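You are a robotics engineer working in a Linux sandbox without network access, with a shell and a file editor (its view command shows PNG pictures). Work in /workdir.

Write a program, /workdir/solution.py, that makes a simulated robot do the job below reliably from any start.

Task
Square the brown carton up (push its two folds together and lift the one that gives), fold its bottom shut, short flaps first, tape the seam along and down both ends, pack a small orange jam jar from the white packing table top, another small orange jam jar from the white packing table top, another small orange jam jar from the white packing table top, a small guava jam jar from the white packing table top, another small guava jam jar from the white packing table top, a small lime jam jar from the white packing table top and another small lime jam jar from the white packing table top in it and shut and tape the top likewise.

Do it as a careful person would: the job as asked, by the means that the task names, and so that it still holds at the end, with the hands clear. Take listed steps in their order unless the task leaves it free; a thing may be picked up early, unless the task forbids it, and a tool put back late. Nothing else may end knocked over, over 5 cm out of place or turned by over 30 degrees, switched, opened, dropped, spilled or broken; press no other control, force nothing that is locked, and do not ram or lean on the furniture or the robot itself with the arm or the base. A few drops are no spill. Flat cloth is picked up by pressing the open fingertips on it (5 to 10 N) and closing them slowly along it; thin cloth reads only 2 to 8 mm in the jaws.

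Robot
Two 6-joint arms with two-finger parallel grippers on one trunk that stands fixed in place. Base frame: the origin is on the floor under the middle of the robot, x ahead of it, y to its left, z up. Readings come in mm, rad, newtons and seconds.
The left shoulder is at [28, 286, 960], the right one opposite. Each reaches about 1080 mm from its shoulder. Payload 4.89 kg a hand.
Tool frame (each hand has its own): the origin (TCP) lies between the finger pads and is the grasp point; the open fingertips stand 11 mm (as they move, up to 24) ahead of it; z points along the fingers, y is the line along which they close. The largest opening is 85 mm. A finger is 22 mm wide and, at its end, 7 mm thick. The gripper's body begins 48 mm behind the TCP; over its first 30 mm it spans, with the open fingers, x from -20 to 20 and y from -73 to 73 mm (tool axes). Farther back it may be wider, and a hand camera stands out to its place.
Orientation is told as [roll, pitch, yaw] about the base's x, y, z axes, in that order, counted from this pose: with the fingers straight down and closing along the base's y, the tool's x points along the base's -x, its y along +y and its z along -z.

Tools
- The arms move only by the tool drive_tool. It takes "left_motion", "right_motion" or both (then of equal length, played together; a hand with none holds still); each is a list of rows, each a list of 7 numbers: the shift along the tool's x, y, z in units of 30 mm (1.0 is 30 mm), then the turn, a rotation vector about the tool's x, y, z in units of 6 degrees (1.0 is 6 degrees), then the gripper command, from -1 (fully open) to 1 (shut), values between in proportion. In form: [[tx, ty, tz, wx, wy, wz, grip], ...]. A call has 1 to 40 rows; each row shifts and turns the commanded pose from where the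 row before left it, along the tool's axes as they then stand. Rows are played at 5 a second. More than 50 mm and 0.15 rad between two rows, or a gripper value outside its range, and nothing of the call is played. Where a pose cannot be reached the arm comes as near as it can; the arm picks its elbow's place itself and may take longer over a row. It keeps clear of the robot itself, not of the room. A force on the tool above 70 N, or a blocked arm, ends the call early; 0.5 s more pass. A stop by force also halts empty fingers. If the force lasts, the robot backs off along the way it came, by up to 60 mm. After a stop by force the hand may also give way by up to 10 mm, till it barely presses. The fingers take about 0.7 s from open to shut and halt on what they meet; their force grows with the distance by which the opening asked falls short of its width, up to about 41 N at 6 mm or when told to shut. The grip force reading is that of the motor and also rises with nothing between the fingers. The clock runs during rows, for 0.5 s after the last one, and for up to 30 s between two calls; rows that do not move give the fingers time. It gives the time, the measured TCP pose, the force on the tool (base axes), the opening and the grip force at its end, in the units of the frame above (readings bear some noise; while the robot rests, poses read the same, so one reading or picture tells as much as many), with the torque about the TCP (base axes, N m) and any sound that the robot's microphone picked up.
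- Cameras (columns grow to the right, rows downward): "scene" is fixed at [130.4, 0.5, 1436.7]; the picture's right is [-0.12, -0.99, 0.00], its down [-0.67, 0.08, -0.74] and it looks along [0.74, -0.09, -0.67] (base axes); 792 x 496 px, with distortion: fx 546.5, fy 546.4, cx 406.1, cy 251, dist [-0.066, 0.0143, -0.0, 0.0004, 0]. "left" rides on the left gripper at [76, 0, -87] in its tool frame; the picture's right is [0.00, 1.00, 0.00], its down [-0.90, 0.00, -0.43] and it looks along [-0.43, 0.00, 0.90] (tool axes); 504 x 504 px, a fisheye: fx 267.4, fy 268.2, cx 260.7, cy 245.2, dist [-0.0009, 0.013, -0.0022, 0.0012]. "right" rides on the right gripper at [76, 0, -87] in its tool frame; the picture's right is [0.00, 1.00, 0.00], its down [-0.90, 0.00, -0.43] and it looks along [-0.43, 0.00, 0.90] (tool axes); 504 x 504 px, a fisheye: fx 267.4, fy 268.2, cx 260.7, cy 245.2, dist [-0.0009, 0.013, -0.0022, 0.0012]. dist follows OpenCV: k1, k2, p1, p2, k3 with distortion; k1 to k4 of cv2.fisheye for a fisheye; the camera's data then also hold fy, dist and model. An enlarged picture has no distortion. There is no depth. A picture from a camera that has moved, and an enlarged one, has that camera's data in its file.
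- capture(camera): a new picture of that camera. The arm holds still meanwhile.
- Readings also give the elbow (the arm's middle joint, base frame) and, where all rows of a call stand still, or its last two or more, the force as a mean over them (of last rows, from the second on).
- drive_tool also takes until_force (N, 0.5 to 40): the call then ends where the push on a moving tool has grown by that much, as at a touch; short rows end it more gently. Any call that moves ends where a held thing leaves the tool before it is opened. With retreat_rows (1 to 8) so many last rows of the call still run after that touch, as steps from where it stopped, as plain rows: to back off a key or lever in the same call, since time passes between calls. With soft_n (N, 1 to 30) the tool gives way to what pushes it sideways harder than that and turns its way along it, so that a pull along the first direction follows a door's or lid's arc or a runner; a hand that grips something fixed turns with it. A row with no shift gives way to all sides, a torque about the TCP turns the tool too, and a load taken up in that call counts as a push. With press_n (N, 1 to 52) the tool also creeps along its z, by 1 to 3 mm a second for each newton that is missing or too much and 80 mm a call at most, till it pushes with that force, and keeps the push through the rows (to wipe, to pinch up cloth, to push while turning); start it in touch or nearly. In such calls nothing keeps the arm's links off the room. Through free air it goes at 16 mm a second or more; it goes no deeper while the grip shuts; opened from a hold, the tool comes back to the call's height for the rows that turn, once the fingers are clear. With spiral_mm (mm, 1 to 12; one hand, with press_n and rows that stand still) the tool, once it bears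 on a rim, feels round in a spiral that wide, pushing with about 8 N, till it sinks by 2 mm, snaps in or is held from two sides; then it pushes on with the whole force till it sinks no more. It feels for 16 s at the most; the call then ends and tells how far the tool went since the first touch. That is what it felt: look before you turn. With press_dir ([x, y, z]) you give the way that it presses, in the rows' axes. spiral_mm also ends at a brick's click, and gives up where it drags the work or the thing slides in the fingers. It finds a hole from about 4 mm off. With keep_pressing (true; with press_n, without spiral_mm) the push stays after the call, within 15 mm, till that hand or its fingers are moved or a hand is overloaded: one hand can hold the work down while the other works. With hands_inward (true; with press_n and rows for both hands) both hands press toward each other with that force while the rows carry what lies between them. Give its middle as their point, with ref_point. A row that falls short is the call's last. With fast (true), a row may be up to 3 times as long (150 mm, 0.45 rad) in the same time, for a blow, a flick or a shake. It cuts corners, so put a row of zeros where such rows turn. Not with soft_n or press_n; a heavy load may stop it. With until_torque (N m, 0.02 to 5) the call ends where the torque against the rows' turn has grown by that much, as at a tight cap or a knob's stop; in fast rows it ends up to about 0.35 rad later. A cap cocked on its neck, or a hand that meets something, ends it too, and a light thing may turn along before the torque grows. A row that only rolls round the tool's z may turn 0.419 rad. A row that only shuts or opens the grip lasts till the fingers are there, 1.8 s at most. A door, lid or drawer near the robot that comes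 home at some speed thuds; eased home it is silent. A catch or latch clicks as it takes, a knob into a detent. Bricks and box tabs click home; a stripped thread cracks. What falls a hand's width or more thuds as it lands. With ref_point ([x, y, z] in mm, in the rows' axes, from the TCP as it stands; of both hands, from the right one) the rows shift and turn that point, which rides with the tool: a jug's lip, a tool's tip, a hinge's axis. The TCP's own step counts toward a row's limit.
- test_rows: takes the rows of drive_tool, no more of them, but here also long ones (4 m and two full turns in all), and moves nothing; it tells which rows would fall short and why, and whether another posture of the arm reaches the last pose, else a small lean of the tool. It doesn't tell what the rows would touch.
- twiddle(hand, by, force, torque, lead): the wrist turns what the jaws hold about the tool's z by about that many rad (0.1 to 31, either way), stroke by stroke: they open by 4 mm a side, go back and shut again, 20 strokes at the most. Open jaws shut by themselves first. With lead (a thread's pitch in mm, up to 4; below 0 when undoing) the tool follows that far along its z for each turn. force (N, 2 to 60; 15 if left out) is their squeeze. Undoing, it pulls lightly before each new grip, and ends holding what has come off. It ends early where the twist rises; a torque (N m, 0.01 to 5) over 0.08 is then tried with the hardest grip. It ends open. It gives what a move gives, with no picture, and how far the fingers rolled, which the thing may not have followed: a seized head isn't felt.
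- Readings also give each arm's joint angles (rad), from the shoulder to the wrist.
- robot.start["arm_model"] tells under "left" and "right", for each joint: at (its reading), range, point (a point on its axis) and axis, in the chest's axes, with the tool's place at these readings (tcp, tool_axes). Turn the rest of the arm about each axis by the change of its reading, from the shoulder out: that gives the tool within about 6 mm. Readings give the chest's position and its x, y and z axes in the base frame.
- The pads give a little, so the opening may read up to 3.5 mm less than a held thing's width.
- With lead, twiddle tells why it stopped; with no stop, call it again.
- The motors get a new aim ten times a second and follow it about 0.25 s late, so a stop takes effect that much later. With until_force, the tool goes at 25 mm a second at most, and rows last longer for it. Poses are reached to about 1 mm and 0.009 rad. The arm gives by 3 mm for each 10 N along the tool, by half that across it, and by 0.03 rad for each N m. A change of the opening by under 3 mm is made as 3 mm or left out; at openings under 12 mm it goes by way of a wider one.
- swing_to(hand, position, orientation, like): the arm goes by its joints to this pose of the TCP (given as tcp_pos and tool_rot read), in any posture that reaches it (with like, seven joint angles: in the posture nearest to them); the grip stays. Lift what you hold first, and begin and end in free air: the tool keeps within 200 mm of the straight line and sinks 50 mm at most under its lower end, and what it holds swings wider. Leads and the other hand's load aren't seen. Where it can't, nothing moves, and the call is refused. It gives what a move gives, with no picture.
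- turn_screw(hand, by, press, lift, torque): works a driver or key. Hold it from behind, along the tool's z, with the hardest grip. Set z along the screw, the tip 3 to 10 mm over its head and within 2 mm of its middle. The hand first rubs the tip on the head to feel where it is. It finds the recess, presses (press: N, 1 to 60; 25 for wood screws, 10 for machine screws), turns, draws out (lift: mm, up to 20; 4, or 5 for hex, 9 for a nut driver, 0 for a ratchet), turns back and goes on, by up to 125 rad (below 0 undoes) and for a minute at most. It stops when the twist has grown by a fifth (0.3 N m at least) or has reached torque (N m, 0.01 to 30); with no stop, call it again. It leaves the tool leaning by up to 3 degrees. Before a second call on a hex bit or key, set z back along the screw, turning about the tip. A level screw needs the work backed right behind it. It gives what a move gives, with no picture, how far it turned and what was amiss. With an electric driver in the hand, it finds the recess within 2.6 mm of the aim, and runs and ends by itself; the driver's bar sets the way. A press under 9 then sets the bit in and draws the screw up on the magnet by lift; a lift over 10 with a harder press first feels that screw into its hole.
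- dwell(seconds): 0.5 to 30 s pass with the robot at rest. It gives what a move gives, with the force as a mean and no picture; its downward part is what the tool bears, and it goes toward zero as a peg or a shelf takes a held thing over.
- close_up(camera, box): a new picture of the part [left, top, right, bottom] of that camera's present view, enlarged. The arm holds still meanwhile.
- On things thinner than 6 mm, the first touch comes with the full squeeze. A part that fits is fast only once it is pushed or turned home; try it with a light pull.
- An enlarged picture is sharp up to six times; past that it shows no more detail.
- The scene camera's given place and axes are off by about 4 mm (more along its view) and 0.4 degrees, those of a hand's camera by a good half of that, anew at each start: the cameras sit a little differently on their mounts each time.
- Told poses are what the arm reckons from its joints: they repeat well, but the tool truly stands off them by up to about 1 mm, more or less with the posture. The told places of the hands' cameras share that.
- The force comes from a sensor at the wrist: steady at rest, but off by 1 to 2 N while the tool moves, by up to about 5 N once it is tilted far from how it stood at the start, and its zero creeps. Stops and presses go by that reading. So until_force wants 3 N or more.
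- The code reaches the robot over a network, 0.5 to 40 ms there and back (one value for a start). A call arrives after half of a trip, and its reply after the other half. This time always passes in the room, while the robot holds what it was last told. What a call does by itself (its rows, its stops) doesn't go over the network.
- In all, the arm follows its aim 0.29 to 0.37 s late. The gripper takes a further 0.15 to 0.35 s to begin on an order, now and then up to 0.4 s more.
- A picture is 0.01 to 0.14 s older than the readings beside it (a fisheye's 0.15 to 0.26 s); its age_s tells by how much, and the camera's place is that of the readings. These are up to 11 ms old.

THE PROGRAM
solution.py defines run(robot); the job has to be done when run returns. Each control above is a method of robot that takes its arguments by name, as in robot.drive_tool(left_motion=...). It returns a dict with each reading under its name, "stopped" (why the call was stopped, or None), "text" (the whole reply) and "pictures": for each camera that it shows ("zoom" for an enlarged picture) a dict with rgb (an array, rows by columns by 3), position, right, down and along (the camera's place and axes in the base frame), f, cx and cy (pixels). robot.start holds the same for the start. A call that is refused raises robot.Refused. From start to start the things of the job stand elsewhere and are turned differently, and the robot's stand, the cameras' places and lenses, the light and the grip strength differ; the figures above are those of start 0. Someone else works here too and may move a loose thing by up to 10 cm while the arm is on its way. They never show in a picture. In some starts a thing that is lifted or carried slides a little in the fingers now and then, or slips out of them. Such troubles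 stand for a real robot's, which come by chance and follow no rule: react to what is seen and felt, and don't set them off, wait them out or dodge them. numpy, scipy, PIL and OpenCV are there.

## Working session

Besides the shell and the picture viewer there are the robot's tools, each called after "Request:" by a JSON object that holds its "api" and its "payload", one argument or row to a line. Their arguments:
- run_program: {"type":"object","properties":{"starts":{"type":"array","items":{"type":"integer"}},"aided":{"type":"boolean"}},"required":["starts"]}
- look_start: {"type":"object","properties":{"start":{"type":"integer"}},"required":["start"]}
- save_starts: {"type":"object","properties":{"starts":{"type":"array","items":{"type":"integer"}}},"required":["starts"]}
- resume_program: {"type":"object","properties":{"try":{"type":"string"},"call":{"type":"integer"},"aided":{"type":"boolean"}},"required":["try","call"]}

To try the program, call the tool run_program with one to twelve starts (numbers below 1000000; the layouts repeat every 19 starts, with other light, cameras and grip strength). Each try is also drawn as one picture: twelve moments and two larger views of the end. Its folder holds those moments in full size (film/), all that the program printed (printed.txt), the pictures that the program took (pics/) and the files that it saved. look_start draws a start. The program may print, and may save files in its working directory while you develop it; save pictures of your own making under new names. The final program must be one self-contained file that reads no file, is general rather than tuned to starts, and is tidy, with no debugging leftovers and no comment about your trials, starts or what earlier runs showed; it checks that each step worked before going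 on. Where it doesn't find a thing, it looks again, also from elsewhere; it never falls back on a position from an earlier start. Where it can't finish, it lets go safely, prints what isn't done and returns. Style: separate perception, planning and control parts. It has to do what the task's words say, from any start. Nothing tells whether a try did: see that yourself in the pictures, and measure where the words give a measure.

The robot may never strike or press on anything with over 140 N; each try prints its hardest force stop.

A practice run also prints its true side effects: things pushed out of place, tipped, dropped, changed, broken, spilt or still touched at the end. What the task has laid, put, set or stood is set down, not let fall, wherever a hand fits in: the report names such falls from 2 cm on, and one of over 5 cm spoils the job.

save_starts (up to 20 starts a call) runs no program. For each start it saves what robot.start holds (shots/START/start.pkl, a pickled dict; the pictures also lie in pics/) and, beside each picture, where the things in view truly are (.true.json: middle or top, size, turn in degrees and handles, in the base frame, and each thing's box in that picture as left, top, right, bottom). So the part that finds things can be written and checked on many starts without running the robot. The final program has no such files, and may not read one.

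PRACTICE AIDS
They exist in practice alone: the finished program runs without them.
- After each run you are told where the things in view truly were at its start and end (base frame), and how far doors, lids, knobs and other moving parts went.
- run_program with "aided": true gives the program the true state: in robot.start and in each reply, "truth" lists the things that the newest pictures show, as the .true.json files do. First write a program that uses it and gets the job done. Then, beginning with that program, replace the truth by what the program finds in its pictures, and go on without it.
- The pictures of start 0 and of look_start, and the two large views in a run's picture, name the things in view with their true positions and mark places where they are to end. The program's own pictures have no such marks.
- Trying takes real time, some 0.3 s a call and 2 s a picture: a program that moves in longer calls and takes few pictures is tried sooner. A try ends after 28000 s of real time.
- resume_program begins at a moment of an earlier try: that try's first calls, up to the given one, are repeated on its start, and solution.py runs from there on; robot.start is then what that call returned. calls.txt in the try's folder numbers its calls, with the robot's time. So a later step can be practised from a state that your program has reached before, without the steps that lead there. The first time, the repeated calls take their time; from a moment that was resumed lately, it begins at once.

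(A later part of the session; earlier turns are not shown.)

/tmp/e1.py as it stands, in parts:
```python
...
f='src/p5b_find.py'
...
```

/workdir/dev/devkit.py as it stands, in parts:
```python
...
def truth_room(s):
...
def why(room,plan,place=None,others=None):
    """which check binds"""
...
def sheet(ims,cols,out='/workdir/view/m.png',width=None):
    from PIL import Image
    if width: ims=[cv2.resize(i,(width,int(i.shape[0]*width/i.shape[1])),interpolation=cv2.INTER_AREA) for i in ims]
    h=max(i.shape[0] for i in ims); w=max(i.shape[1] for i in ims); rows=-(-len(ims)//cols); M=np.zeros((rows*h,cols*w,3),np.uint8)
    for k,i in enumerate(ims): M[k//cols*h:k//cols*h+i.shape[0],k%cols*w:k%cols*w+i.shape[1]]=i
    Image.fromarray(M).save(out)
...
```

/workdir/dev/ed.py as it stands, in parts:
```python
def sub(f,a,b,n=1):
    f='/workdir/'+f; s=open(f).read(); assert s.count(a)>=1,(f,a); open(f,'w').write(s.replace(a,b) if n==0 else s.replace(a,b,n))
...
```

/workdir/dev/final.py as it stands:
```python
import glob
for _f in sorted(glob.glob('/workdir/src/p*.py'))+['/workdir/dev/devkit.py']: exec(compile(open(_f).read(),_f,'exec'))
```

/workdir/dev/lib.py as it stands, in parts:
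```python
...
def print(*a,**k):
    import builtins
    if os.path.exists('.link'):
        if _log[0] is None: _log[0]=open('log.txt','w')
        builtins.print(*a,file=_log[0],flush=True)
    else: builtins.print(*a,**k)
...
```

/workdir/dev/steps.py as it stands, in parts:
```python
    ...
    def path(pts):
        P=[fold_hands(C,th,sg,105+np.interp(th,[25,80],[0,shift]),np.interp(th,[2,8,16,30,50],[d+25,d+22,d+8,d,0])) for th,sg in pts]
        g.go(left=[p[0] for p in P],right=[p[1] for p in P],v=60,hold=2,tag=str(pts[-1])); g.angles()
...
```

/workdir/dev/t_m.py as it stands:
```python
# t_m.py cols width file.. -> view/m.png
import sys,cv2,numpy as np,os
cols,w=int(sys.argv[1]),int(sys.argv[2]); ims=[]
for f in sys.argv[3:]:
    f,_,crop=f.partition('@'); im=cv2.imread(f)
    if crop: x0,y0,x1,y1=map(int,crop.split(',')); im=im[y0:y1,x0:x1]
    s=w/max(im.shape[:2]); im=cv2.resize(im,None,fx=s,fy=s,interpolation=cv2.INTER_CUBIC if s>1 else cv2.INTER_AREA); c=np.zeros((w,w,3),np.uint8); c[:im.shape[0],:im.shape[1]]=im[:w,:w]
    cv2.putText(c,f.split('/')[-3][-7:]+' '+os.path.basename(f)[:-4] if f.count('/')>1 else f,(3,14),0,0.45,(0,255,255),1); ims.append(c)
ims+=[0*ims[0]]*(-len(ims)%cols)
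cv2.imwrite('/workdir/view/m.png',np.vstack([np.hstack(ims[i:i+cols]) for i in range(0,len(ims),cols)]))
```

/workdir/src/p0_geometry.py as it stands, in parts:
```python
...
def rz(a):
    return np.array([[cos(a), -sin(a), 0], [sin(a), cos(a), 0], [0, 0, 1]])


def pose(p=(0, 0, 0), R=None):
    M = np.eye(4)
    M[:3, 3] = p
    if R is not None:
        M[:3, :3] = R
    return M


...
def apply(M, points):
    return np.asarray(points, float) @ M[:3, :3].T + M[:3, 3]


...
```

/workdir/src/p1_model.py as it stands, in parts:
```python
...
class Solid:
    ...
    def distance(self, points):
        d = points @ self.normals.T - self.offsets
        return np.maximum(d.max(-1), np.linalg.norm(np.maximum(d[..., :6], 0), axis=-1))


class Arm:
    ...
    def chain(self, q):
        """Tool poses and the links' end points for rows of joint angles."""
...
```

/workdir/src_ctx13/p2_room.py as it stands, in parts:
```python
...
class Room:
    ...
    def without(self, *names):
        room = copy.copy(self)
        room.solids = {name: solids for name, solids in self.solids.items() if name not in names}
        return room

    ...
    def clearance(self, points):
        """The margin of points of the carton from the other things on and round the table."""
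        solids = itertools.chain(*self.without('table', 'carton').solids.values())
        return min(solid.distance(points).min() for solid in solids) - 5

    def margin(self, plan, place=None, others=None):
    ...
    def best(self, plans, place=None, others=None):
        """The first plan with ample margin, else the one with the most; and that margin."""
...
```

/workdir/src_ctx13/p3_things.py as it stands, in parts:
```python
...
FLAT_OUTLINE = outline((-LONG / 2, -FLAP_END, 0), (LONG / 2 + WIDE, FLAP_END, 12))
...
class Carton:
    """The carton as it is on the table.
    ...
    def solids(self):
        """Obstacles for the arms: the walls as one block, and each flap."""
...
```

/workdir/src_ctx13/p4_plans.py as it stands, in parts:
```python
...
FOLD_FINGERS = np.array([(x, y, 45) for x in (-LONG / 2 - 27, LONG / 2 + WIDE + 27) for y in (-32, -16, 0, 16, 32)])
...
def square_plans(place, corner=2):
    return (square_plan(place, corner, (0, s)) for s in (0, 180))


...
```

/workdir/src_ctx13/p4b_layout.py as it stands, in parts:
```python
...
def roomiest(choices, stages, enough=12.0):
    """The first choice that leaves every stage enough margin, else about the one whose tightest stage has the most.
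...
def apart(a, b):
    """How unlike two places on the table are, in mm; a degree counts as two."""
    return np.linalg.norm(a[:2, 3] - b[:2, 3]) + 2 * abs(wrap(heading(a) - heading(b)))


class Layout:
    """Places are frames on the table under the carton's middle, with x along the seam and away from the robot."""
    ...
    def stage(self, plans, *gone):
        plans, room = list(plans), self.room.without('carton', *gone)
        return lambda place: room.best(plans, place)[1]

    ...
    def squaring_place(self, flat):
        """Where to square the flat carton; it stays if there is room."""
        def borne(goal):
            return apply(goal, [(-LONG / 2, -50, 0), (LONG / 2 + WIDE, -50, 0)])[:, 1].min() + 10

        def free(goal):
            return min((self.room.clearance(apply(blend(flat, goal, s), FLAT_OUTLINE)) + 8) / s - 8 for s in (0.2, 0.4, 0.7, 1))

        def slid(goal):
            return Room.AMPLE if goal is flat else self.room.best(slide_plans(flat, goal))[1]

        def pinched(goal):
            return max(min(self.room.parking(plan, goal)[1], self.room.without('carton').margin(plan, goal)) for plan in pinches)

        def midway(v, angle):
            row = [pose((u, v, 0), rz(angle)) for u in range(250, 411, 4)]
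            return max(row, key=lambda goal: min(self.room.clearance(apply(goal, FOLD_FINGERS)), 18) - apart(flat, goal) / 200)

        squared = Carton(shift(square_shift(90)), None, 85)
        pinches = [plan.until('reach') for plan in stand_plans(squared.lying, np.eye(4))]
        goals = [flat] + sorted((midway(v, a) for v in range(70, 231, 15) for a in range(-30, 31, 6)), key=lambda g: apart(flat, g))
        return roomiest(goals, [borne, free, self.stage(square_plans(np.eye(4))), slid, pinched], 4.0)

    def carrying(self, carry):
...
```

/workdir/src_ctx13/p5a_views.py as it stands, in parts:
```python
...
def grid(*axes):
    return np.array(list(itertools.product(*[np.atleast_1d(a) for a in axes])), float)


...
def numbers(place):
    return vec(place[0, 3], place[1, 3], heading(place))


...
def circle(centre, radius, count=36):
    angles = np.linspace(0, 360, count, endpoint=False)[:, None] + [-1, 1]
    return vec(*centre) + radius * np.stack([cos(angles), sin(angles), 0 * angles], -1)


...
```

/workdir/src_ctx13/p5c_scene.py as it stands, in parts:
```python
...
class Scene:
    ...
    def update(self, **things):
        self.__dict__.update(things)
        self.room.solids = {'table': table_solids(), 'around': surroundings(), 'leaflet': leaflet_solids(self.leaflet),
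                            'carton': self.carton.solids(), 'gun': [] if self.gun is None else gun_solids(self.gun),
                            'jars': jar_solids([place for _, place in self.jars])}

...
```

```bash
cd /workdir && export OMP_NUM_THREADS=1 OPENBLAS_NUM_THREADS=1 && cat > dev/t_map.py <<'E'
import sys; sys.path.insert(0,'/workdir/dev')
from final import *
S=0.45; ims=[]
def P(p): return (int(20+p[0]*S),int(250-p[1]*S))
for s in [int(a) for a in sys.argv[1:]]:
    F,room,gun,flat,jars=truth_room(s); room.solids['carton']=Carton(flat,None,2).solids(); L=Layout(room)
    goal,m=L.squaring_place(flat)
    im=np.full((300,375,3),255,np.uint8)
    def poly(M,lo,hi,c): cv2.polylines(im,[np.array([P(apply(M,(x,y,0))) for x,y in ((lo[0],lo[1]),(hi[0],lo[1]),(hi[0],hi[1]),(lo[0],hi[1]))])],True,c,1,cv2.LINE_AA)
    poly(np.eye(4),(0,0),(760,600),(0,0,0)); poly(flat,(-105,-114),(245,114),(150,100,0))
    if goal is not None: poly(goal,(-105,-114),(245,114),(0,150,255))
    for lo,hi in (((-155,-30),(-15,-5)),((-16,-42),(90,64)),((90,-64),(155,-10))): poly(gun,lo,hi,(255,0,0))
    poly(room.leaflet,(-216,0),(216,100),(100,100,100))
    for k,p in jars: cv2.circle(im,P(p),int(21.5*S),(0,150,0),1,cv2.LINE_AA)
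    cv2.putText(im,f'{s}: {m:.0f}',(5,290),0,.5,(0,0,0),1); ims.append(im)
    print(s,round(m),[tuple(p[:2].round().astype(int).tolist()) for _,p in sorted(jars,key=lambda j:j[1][0])][:3],flush=True)
sheet(ims,4)
E
rm -f view/m.png; time python dev/t_map.py 0 2 3 4 6 7 8 9 13 15 16 18
```

```text
0 4 [(596, 226), (600, 164), (607, 78)]
2 4 [(530, 286), (597, 74), (614, 157)]
3 9 [(586, 322), (588, 63), (601, 151)]
4 2 [(489, 308), (571, 228), (585, 71)]
6 6 [(585, 48), (613, 135), (616, 212)]
7 -5 [(565, 149), (580, 55), (597, 225)]
8 6 [(609, 303), (609, 225), (609, 147)]
9 9 [(602, 306), (613, 59), (628, 236)]
13 7 [(608, 302), (608, 224), (608, 146)]
15 7 [(603, 219), (606, 150), (617, 300)]
16 2 [(571, 157), (586, 241), (587, 326)]
18 4 [(520, 284), (598, 66), (599, 136)]
real	0m17.294s
user	0m17.017s
sys	0m0.179s
```

View /workdir/view/m.png

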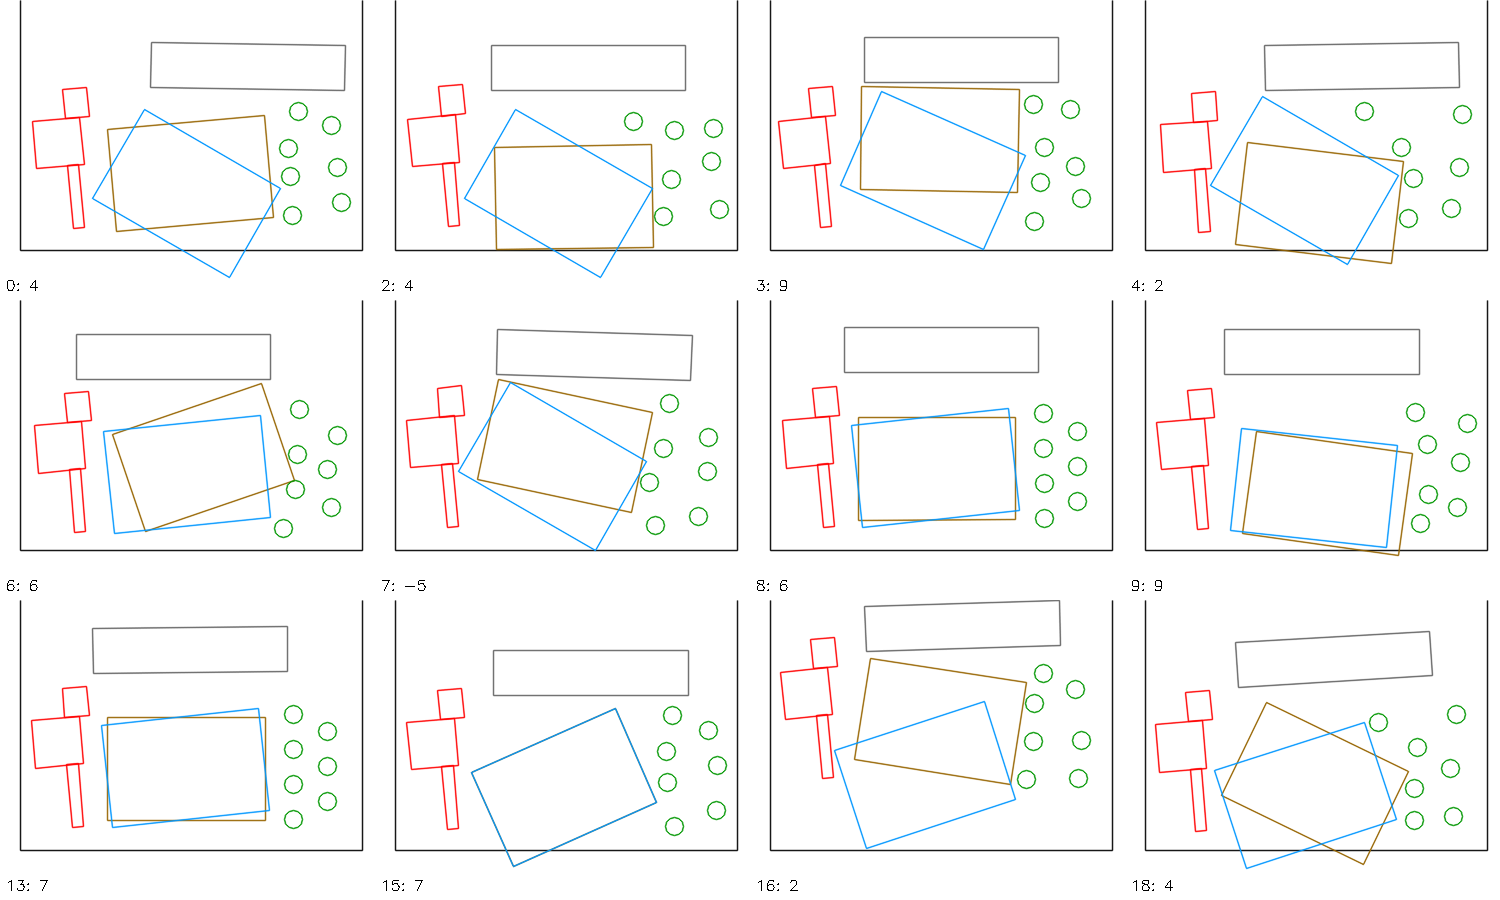

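```bash
cd /workdir && export OMP_NUM_THREADS=1 OPENBLAS_NUM_THREADS=1 && cat > dev/t_sq.py <<'E'
import sys; sys.path.insert(0,'/workdir/dev')
import final
from final import *
s=int(sys.argv[1]); F,room,gun,flat,jars=truth_room(s); room.solids['carton']=Carton(flat,None,2).solids(); L=Layout(room)
got={}
def spy(ch,st,en): got.update(ch=ch,st=st); return None,0
final.roomiest=spy; L.squaring_place(flat)
def midway(v, angle):
    row = [pose((u, v, 0), rz(angle)) for u in range(220, 411, 4)]
    return max(row, key=lambda goal: min(room.clearance(apply(goal, FOLD_FINGERS)), 18) - apart(flat, goal) / 200)
P=builtins.print
P('flat',numbers(flat),'left base',room.arms['left'].place,'right',room.arms['right'].place)
for a in (-48,-42,-36,-30,-18,-6,6,18,30):
    for v in (130,160,190,220):
        g=midway(v,a); m=[round(f(g)) for f in got['st']]
        if m[0]>-25: P(a,v,g[0,3],m,why(room.without('carton'),room.without('carton').best(square_plans(g))[0]))
E
python dev/t_sq.py 7
```

```text
flat [309.5 245.8 -12. ] left base [-190.2  -70.8  220.2] right [ 404.2 -664.3  220.2]
-48 190 308.0 [-16, -4, 15, 15, 28] r jars 23
-48 220 308.0 [14, -4, 15, 15, 28] l gun 22
-42 190 308.0 [-1, -4, 12, 15, 29] r jars 12
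-42 220 308.0 [29, -5, 12, 15, 28] r jars 12
-36 160 304.0 [-14, -4, 7, 15, 29] r jars 7
-36 190 296.0 [16, -5, 6, 15, 29] l gun 6
-36 220 304.0 [46, -5, 7, 15, 29] l gun 7
-30 160 384.0 [4, -5, -17, 15, 29] r jars -17
-30 190 292.0 [34, -5, 5, 15, 29] l gun 5
-30 220 288.0 [64, 2, -5, 15, 32] l gun -5
-18 130 364.0 [17, -5, -17, 15, 29] r jars -17
-18 160 372.0 [47, -5, -17, 15, 29] r jars -17
-18 190 376.0 [77, -5, -6, 15, 29] r jars -6
-18 220 352.0 [107, -5, -17, 15, 29] r jars -17
-6 130 360.0 [65, -5, -16, 15, 29] r jars -16
-6 160 340.0 [95, -5, -17, 15, 29] r jars -17
-6 190 356.0 [125, -5, -17, 15, 29] r jars -17
-6 220 372.0 [155, -5, -17, 15, 29] r jars -17
6 130 360.0 [79, -5, -10, 15, 29] r jars -10
6 160 376.0 [109, -5, -17, 15, 29] r jars -17
6 190 376.0 [139, -5, -21, 15, 29] r reach -21
6 220 372.0 [169, -5, -48, 15, 29] r reach -48
18 130 384.0 [60, -5, -19, 15, 29] r lim3 -19
18 160 384.0 [90, -5, -43, 15, 29] r reach -43
18 190 292.0 [120, -5, -54, 15, 29] r reach -54
18 220 308.0 [150, -5, -85, 15, 29] r reach -85
30 130 300.0 [44, -5, -42, 15, 29] r reach -42
30 160 308.0 [74, -5, -72, 15, 29] r reach -72
30 190 308.0 [104, -5, -102, 15, 29] r reach -102
30 220 284.0 [134, -5, -128, -19, 29] r reach -128
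```

```bash
cd /workdir && export OMP_NUM_THREADS=1 OPENBLAS_NUM_THREADS=1 && python - <<'E'
import sys; sys.path.insert(0,'dev')
from ed import *
sub('src/p2_room.py','''        """The margin of points of the carton from the other things on and round the table."""
        solids = itertools.chain(*self.without('table', 'carton').solids.values())
        return min(solid.distance(points).min() for solid in solids) - 5
''','''        """The margin of a set of points of the carton, or of each of several, from the other things on and round the table."""
        solids = itertools.chain(*self.without('table', 'carton').solids.values())
        return np.min([solid.distance(points).min(-1) for solid in solids], 0) - 5
''')
sub('src/p4b_layout.py','''            row = [pose((u, v, 0), rz(angle)) for u in range(250, 411, 4)]
            return max(row, key=lambda goal: min(self.room.clearance(apply(goal, FOLD_FINGERS)), 18) - apart(flat, goal) / 200)
''','''            row = grid(range(250, 411, 4), v, 0)
            fingers, edges = (self.room.clearance(row[:, None] + part @ rz(angle).T) for part in (FOLD_FINGERS, FLAT_OUTLINE))
            room = np.minimum(fingers, edges + 5).clip(max=18) - np.abs(row[:, 0] - flat[0, 3]) / 200
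            return pose(row[room.argmax()], rz(angle))
''')
sub('src/p4b_layout.py','''        goals = [flat] + sorted((midway(v, a) for v in range(70, 231, 15) for a in range(-30, 31, 6)), key=lambda g: apart(flat, g))
        return roomiest(goals, [borne, free, self.stage(square_plans(np.eye(4))), slid, pinched], 4.0)
''','''        goals = sorted((midway(v, a) for v in range(70, 251, 10) for a in range(-48, 31, 6)), key=lambda goal: apart(flat, goal))
        return roomiest([flat, *goals], [borne, free, self.stage(square_plans(np.eye(4))), slid, pinched], 4.0)
''')
E
grep -n "^def grid" -A4 src/*.py; rm -f view/m.png; time python dev/t_map.py 0 1 2 3 4 5 6 7 8 9 10 11 12 13 14 15 16 17 18 | cut -d' ' -f1,2 | tr '\n' ';'
```

```text
src/p5a_views.py:106:def grid(*axes):
src/p5a_views.py-107-    return np.array(list(itertools.product(*[np.atleast_1d(a) for a in axes])), float)
src/p5a_views.py-108-
src/p5a_views.py-109-
src/p5a_views.py-110-def placed(x):
0 5;1 5;2 6;3 5;4 2;5 8;6 6;7 1;8 6;9 7;10 5;11 11;12 7;13 6;14 3;15 7;16 4;17 6;18 4;
real	0m53.492s
user	0m47.688s
sys	0m4.986s
```

```bash
cd /workdir && cat src/p5b_find.py
```

```text
# ----------------------------------------------------------------------------
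# Perception: finding each thing
# ----------------------------------------------------------------------------

SURE, CERTAIN = 0.5, 0.72             # the share of a thing's edges that has to show, and that leaves no doubt


def search_table(views, ahead, angle):
    """Roughly the frame of a table about so far ahead and so turned: x along its front edge from the left end, z up."""
    length, depth = TABLE_SIZE
    points = grid(np.arange(-length / 2 - 100, length / 2 + 101, 40), np.arange(-depth / 2 - 260, 100, 40), 0)
    inset = np.minimum(length / 2 - np.abs(points[:, 0]), points[:, 1] + depth / 2)
    probes = [(points[(inset > 0) & (inset < 130)], {WHITE: 1, RED: 1, GREEN: 1, BROWN: 0.2}), (points[inset < 0], {WHITE: -3})]
    return placed(search_place(views, probes, vec(ahead, 0, angle), (160, 480, 25), 4000)) @ shift(-length / 2, -depth / 2)


def table_shape(back, loose):
    """The table's edges; its frame lies about back behind the work frame, at a height that is known to about loose."""
    length, depth = TABLE_SIZE
    edges = [((0, 0, 0), (length, 0, 0)), ((length, 0, 0), (length, depth / 2, 0)), ((0, 0.8 * depth, 0), (0, 0, 0))]
    upper = np.concatenate([line(a, b, 15) for a, b in edges])
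    both, outward = np.concatenate([upper, upper - TABLE_BOARD * UP]), np.cross(upper[:, 1] - upper[:, 0], UP)

    def shown(x, eye):
        outside = ((apply(inv(placed(x)), eye) - upper[:, 0]) * outward).sum(1) > 0
        return np.r_[~outside, outside]

    return Shape(vec(0, back, 0, 0), vec(30, 30, 4, loose), lambda x: apply(shift(z=x[3]) @ placed(x), both), shown)


def fit_table(views, loose):
    """The table's frame near that of the views, and how sure that is."""
    x, found = max((fit_edges(views, table_shape(back, loose), (24, 12, 6, 4)) for back in (0, -30, 30)), key=lambda f: share(f[1]))
    return shift(z=x[3]) @ placed(x), share(found, 30)


def find_leaflet(views):
    """The frame of the leaflet's foot, from its two rows of drawings."""
    def face(across, up):
        points = grid(across, up)
        return points[:, :1] * (1, 0, 0) + points[:, 1:] * LEAFLET_SLOPE

    columns = vec(-150, -50, 50, 150)
    drawn = face((columns[:, None] + (-32, 0, 32)).ravel(), (58, 88, 192, 226))
    blank = np.vstack([face(np.linspace(-190, 190, 12), (12, 26, 126)), face((-203, -100, 0, 100, 203), (45, 72, 100, 200, 230))])
    probes = [(drawn, {BROWN: 1, ORANGE: 1, WHITE: -1}), (blank, {WHITE: 0.7, BROWN: -1, ORANGE: -1})]
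    x = search_place(views, probes, vec(TABLE_SIZE[0] / 2 + 20, 370, 0), (130, 90, 15), 5000)
    return placed(x), colour_score(views, probes, x[None])[0]


def find_table(views):
    """The frame of the white table with the leaflet on it, and how sure that is."""
    found = []
    for angle, ahead in itertools.product((-90, -45, 0, 45), (550, 850)):
        rough = search_table(views, ahead, angle)
        fine, sure = fit_table([view.changed(rough) for view in views], 20)
        if sure > 0.3:
            sure = min(sure, find_leaflet([view.changed(rough @ fine) for view in views])[1])
        found.append((rough @ fine, sure))
    return max(found, key=lambda f: f[1])


def barest_spots(views):
    """Points of the table; first those round which a picture shows nothing but its white top."""
    spots = grid((50, 120, 200, 280), range(60, 701, 40), 0)[:, [1, 0, 2]]
    around = spots[:, None] + grid((-25, 0, 25), (-25, 0, 25), 0)
    white = np.max([(view.kind(view.project(around)) == WHITE).mean(1) for view in views if view.fisheye], 0)
    return spots[np.argsort(-white, kind='stable')]


def varied(carton, x):
    return carton.but(place=placed(x), corner=x[3], upper=tuple(x[4:]))


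def carton_shape(guess, loose):
    """The outline of the carton near the guess, with its corner and upper flaps known to about loose."""
    edges = [box_edges(half) for _, half in guess.panels()]

    def pieces(x):
        return np.concatenate([apply(frame, e) for (frame, _), e in zip(varied(guess, x).panels(), edges)])

    return Shape(np.r_[numbers(guess.place), guess.corner, guess.upper], np.r_[10, 10, 4, loose], pieces,
                 lambda x, eye: on_outline(varied(guess, x).panels(), pieces(x), eye))


def fit_carton(views, guess, loose):
    """The carton near the guess, and how sure that is."""
    x, found = fit_edges(views, carton_shape(guess, loose), (14, 8, 4, 2.5))
    return varied(guess, x), share(found)


def search_carton(views, guess, reach):
    """Roughly the carton's place, from its colour; it may be well off, as the floor beside the table is brown too."""
    home = guess.but(place=np.eye(4)).panels()
    points = np.vstack([apply(frame, grid(0, (-0.9, 0, 0.9), (-0.85, 0.85)) * half) for frame, half in home])
    return placed(search_place(views, [(points, {BROWN: 0.3, ORANGE: 0.1, WHITE: -1})], numbers(guess.place), reach))


def find_carton(views, guesses, loose, reach=(130, 130, 35)):
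    """The carton that is most like one of the guesses, and how sure that is; if need be, it is searched within reach."""
    def better(best, starts):
        return max([best, *(fit_carton(views, start, loose) for start in starts)], key=lambda f: f[1])

    best = better((guesses[0], 0.0), guesses)
    if best[1] < CERTAIN:
        centres = [guess.but(place=search_carton(views, guess, reach)) for guess in guesses] + list(guesses)
        for off in ((0, 0), (0, 25), (25, 0), (-25, 0), (0, -25), (0, 50), (30, 40), (-30, 40), (0, 75)):
            if best[1] < CERTAIN:
                best = better(best, [centre.but(place=shift(*off) @ centre.place) for centre in centres])
    if min(apart(best[0].place, guess.place) for guess in guesses) > 20:
        best = better(fit_carton(views, best[0], loose), [guess.but(place=best[0].place) for guess in guesses])
    return best


GUN_ROLL = np.concatenate([circle((36.3, 9.4, 52.5), 52.5, 48), circle((36.3, 9.4, 50.7), 36.7, 48),
                           circle((36.3, 9.4, 55.8), 13.8, 16)])
GUN_HANDLE = shift(-87.5, -17.8, 29), (65.0, 10.3, 15.0)


def gun_shape(gun):
    pieces = np.concatenate([GUN_ROLL, apply(GUN_HANDLE[0], box_edges(GUN_HANDLE[1], 5))])

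    def shown(x, eye):
        return np.r_[np.ones(len(GUN_ROLL), bool), on_outline([GUN_HANDLE], pieces[len(GUN_ROLL):], apply(inv(placed(x)), eye))]

    return Shape(numbers(gun), vec(8, 8, 4), lambda x: apply(placed(x), pieces), shown)


def find_gun(views, guess, reach):
    """The gun as it lies on the table, from its red hub, its roll and its handle."""
    probes = [(circle((36.3, 9.4, 52), 26, 12)[:, 0], {RED: 1, WHITE: -1, BROWN: -1}),
              (circle((36.3, 9.4, 52), 45, 12)[:, 0], {ORANGE: 0.5, BROWN: 0.3, WHITE: -1, RED: -1}),
              (grid(np.linspace(-145, -30, 8), (-23, -13), 40), {RED: 1, WHITE: -0.5, BROWN: -0.5})]
    x, found = fit_edges(views, gun_shape(placed(search_place(views, probes, numbers(guess), reach, 5000))), (10, 5, 2.5))
    return placed(x), share(found, 25)


def find_in_hand(view, tool, grip, shape, starts, stiff=0.0):
    """The grip on a thing that may have slipped, from its shape before the hand's camera; and how sure that is.

    Each degree by which it would have turned takes stiff off the certainty."""
    def slipped(x):
        return shift(*grip[:3, 3]) @ nudge(x) @ shift(*-grip[:3, 3])

    pieces, spread = shape
    best = grip, 0.0
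    for start in starts:
        x, found = fit_edges([view], Shape(start, spread, lambda x: apply(tool @ inv(grip) @ slipped(x), pieces)), (10, 5, 3, 1.5))
        sure = share(found, len(pieces) / 4.5) - stiff * np.linalg.norm(x[3:])
        best = max(best, (inv(slipped(x)) @ grip, sure), key=lambda f: f[1])
        if best[1] > 0.85:
            break
    return best


def find_gun_in_hand(view, tool, grip):
    starts = [vec(slide, 0, 0, 0, droop, 0) for droop in (0, 4, 8, -4, 12, 17) for slide in (0, 7, -7)]
    return find_in_hand(view, tool, grip, (GUN_ROLL, (4, 1.5, 1.5, 1, 5, 1)), starts)


LID_HUES = {'guava': (-25, 21), 'orange': (21, 100), 'lime': (110, 175)}
LID_RADIUS, LID_HEIGHT = 20.0, 14.5
JAM = 19.0, 3.0, 27.0                 # its radius, and from where to where it fills the jar


def lid_shape(place):
    """The upper rim of the lid of a jar that stands near place, and the near side of its lower one."""
    ring = circle((0, 0, 0), LID_RADIUS, 24)
    rims = np.concatenate([ring, ring - LID_HEIGHT * UP]) + (place[2] + JAR_HEIGHT) * UP
    return Shape(place[:2], vec(5, 5), lambda x: rims + (*x, 0),
                 lambda x, eye: np.r_[np.ones(len(ring), bool), ((eye - (*x, 0)) * ring[:, 0]).sum(1) > 3 * LID_RADIUS ** 2])


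def lid_kind(view, place):
    """The kind of jam, from the strongest colours of the lid; None if it has none."""
    tint = view.tints_at(view.project(grid(*[(-11, -4, 4, 11)] * 2, (JAR_HEIGHT, JAR_HEIGHT - LID_HEIGHT)) + place))
    if len(tint) < 12:
        return None
    tint = np.median(tint[np.argsort(-np.linalg.norm(tint, axis=1))[:len(tint) // 3]], 0)
    hue = np.degrees(np.arctan2(tint[1], tint[0]))
    return next((kind for kind, (low, high) in LID_HUES.items() if low < hue <= high and np.linalg.norm(tint) > 0.3), None)


def lid_coloured(view, place):
    """Whether there is colour all along the near side of a lid at place, and some on its top, which may glare."""
    ring = circle((0, 0, 0), 1, 24)[:, 0]
    near = ring[ring @ unit((view.place - place) * (1, 1, 0)) > 0.35]
    side, top = (np.linalg.norm(view.tints_at(view.project(place + JAR_HEIGHT * UP + points)), axis=1)
                 for points in (LID_RADIUS * near - 0.55 * LID_HEIGHT * UP, np.vstack([15 * ring, 7 * ring[::3]])))
    return len(side) > 1 and len(top) > 1 and np.percentile(side, 15) > 0.25 and np.median(top) > 0.12


def fit_lid(view, place):
    """The place of a standing jar, from the rims of its lid; and how sure that is."""
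    x, found = fit_edges([view], lid_shape(place), (4, 2.5, 1.5))
    return vec(*x, place[2]), share(found, 10)


def lid_scores(view, points, step):
    """How much like a lid's rim the picture is round each of a grid of points."""
    pixels = view.project(points)
    seen = (view.kind(pixels) != HIDDEN) & view.close_to(points)
    slopes = np.stack(np.gradient(np.log(view.colours(pixels) + 12), axis=(0, 1)), -1)
    angles, score, total = np.arange(0, 360, 15), 0, 0
    for angle in angles:
        radial = vec(cos(angle), sin(angle))
        outward, along = (np.sum((slopes @ d) ** 2, -1) for d in (radial, radial[::-1] * (1, -1)))
        back = -np.rint(LID_RADIUS / step * radial).astype(int)
        score = score + np.roll(seen * (outward - along) / (outward + along + 0.003), back, (0, 1))
        total = total + np.roll(seen, back, (0, 1))
    return score / np.maximum(total, 0.85 * len(angles))


def find_jars(view, low, high, floor=0.0, step=2.0):
    """The kinds and places of the jars that stand on this floor between low and high."""
    xs, ys = (np.arange(a - LID_RADIUS, b + LID_RADIUS, step) for a, b in zip(low, high))
    points = grid(xs, ys, floor + JAR_HEIGHT).reshape(len(xs), len(ys), 3)
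    score, jars = lid_scores(view, points, step) * ((points[..., :2] > low) & (points[..., :2] < high)).all(-1), []
    while score.max() > 0.45:
        peak = points[np.unravel_index(score.argmax(), score.shape)]
        score *= np.linalg.norm(points - peak, axis=-1) > LID_RADIUS / 2
        behind = (peak - view.place) * (1, 1, 0) * LID_HEIGHT / (view.place - peak)[2]
        for top, least in ((peak, 0.68), (peak + behind, 0.8)):           # the rim that stands out may be the lower one
            place, sure = fit_lid(view, top - JAR_HEIGHT * UP)
            kind = lid_kind(view, place)
            if kind and sure > least and lid_coloured(view, place):
                jars.append((kind, place))
                body = segment_gap(view.place, 2 * points - view.place, place, place + 30 * UP) < JAR_RADIUS
                score *= (1 - 0.5 * body) * (np.linalg.norm(points - top, axis=-1) > 1.9 * LID_RADIUS)
                break
    return jars


def find_jar_in_hand(view, tool, grip):
    """The grip on a jar that was taken from straight above, from the rims of its lid and the near side of its foot."""
    ring = circle((0, 0, JAR_HEIGHT), LID_RADIUS, 48)
    near = ring[:, 0] @ grip[:3, 0] > 0.5 * LID_RADIUS
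    rims = np.concatenate([ring, ring[near] - LID_HEIGHT * UP, circle((0, 0, 3), JAR_RADIUS, 48)[near]])
    starts = [vec(0, 0, -sunk, *(tilt * grip[:3, 1])) for tilt in (0, 12, -12) for sunk in (0, 6, 12)]
    return find_in_hand(view, tool, grip, (rims, (3, 3, 4, 4, 4, 0.01)), starts, 0.012)


def meets_cylinder(start, ways, radius, low, high):
    """Which rays from start meet a cylinder round the z axis."""
    nearest = -(start[..., :2] * ways[..., :2]).sum(-1) / (ways[..., :2] ** 2).sum(-1)
    ends = (vec(low, high)[:, None, None] - start[..., 2]) / ways[..., 2]
    points = start + np.clip(nearest, ends.min(0), ends.max(0))[..., None] * ways
    return np.hypot(points[..., 0], points[..., 1]) < radius


def jar_score(frames, eye, rays, depth):
    """How well a jar at each frame explains the depth of colour along these rays; its label may hide the jam."""
    start, ways = (eye - frames[:, None, :3, 3]) @ frames[:, :3, :3], rays @ frames[:, :3, :3] + 1e-9
    neck, vivid = JAR_HEIGHT - LID_HEIGHT, depth > 0.3
    lid = meets_cylinder(start, ways, LID_RADIUS, neck, JAR_HEIGHT)
    lid &= (start[..., 2] > neck) | ~meets_cylinder(start, ways, LID_RADIUS, 0, neck)
    jam = meets_cylinder(start, ways, *JAM) & ~lid
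    strong = 0.7 + 0.3 * depth / np.percentile(depth[vivid], 90)
    return (lid @ np.where(vivid, strong, -1.5) + jam @ np.where(vivid, 0.85, -0.03)) / max(vivid.sum(), 100)


def find_loose_jar(view, near, reach):
    """The frame of the foot of the one jar that shows on the bare table, standing or lying; and how sure that is."""
    pixels = view.project(grid(*[np.arange(a - reach, a + reach, 3) for a in near[:2]], JAR_RADIUS))
    pixels = pixels[view.kind(pixels) != HIDDEN]
    rays = view.rays(pixels)
    spots, below = (view.place + rays * (z - view.place[2]) / rays[:, 2:] for z in (JAR_RADIUS, 0))
    depth = np.linalg.norm(view.tints_at(pixels), axis=1) * ((below[:, :2] > 6) & (below[:, :2] < vec(*TABLE_SIZE) - 6)).all(1)
    vivid = spots[depth > 0.3]
    if len(vivid) < 40:
        return None, 0.0
    vivid = vivid[::len(vivid) // 600 + 1]
    centre = vivid[(np.linalg.norm(vivid - vivid[:, None], axis=-1) < 30).sum(1).argmax()]
    close, found = np.linalg.norm(spots - centre, axis=1) < 65, []
    for rest in (np.eye(4), JAR_LYING):
        def score(places):
            return jar_score(np.array([placed(x) for x in places]) @ rest, view.place, rays[close], depth[close])

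        x = search(score, vec(*centre[:2], 0), (35, 35, 180), 1500)
        found.append((placed(x) @ rest, score(x[None])[0]))
    return max(found, key=lambda f: f[1])


def tape_contrast(views, top):
    """How much the seam stands out from the card beside it, along the top and down both ends; nan where none shows it."""
    spots = [(x, LID - HINGE, UP) for x in range(-96, 97, 12)]
    spots += [(end * OUTSIDE[0], z, vec(end, 0, 0)) for end in (-1, 1) for z in (-12, -22, -32)]
    contrast = np.full(len(spots), np.nan)
    for view, (i, (x, z, normal)) in itertools.product(views, enumerate(spots)):
        points = apply(top, grid(x, (-44, -36, -14, -8, 8, 14, 36, 44), z))
        pixels = view.project(points)
        if unit(view.place - points[3]) @ top[:3, :3] @ normal > 0.2 and (view.kind(pixels) != HIDDEN).all():
            shades = np.log(view.colours(pixels) + 4).reshape(4, 2, 3).mean(1)
            contrast[i] = np.fmax(contrast[i], np.linalg.norm(shades[[1, 2]] - shades[[0, 3]], axis=1).min())
    return contrast


def shows_tape(views, top):
    """Whether the pictures show tape along the seam and on the ends, as far as these are in view."""
    along, near, far = np.split(tape_contrast(views, top), (17, 20))
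    return np.isfinite(along).sum() > 8 and (along < 0.1).sum() < 2 and (near < 0.1).sum() < 2 and (far < 0.1).sum() < 2
```

```bash
cd /workdir && export OMP_NUM_THREADS=1 OPENBLAS_NUM_THREADS=1 && cat > dev/t_sq.py <<'E'
import sys; sys.path.insert(0,'/workdir/dev')
import final
from final import *
P=builtins.print
for s in map(int,sys.argv[1:]):
    F,room,gun,flat,jars=truth_room(s); room.solids['carton']=Carton(flat,None,2).solids(); L=Layout(room)
    got={}
    def spy(ch,st,en): got.update(ch=ch,st=st); return None,0
    final.roomiest=spy; L.squaring_place(flat)
    P(s,'flat',numbers(flat)); R=[]
    for g in got['ch']:
        m=[round(f(g)) for f in got['st'][:3]]
        if min(m)>-4: R.append((min(m),numbers(g),m,g))
    for r in sorted(R,key=lambda r:-r[0])[:7]: P(r[1],r[2],[round(f(r[3])) for f in got['st'][3:]],round(room.clearance(apply(r[3],FLAT_OUTLINE))),why(room.without('carton'),room.without('carton').best(square_plans(r[3]))[0]))
E
python dev/t_sq.py 7 4 14; ls runs/057_start65/pics | grep png | head -32 | tr '\n' ' '; rm -f view/m.png; python dev/t_m.py 4 370 $(ls runs/057_start65/pics/*.png | sed -n '4,15p')
```

```text
7 flat [309.5 245.8 -12. ]
[282. 130. -12.] [40, 2, 1] [15, 29] 2 l gun 1
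[282. 140. -12.] [50, 2, -1] [15, 29] 2 r jars -1
[282. 160.  12.] [99, 2, -1] [15, 29] 2 l gun -0
[282. 130.  18.] [60, 0, -1] [15, 29] 2 l gun -1
[286. 210. -30.] [54, 1, -2] [15, 32] 1 l gun -2
[282. 110.  24.] [32, -2, 1] [15, 29] 3 l gun 1
[286. 200. -24.] [65, 4, -3] [15, 29] 4 l gun -3
4 flat [318.3 112.   -6.9]
[294.  80.  18.] [10, 2, 3] [15, 29] 2 l gun 3
[294. 190. -30.] [34, 4, 2] [15, 29] 4 l gun 2
[294.  80.  12.] [19, 1, 1] [15, 29] 9 l gun 1
[290.  90.  18.] [20, 2, 1] [15, 29] 2 l gun 1
[286.  90.  24.] [12, 1, 2] [15, 29] 1 l gun 2
[286.  80.  24.] [2, 1, 3] [15, 29] 1 l gun 3
[290. 120.   6.] [69, 0, 0] [15, 29] 15 l gun -0
14 flat [310. 161.  -4.]
[294. 150.  -6.] [85, 16, 3] [15, 29] 16 l gun 3
[306. 120.  30.] [34, 3, 6] [15, 29] 3 r jars 6
[286. 140.  -6.] [75, 22, 2] [15, 29] 22 l gun 2
[294. 120.   0.] [80, 7, 2] [15, 29] 7 r jars 2
[286. 180.  12.] [119, 2, 2] [15, 29] 2 r jars 2
[294. 180. -36.] [6, 2, 8] [15, 29] 4 l gun 8
[286. 170.   6.] [119, 11, 1] [15, 29] 18 r jars 1
000_left.png 000_right.png 000_scene.png 001_scene.png 002_left.png 003_right.png 006_left.png 007_right.png 010_left.png 011_right.png 014_left.png 015_right.png 016_scene.png 017_left.png 018_right.png 021_left.png 022_right.png 025_left.png 026_right.png 029_left.png 030_right.png 031_scene.png 032_left.png 033_right.png 036_left.png 037_right.png 040_left.png 041_right.png 044_left.png 045_right.png 048_left.png 049_right.png 
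```

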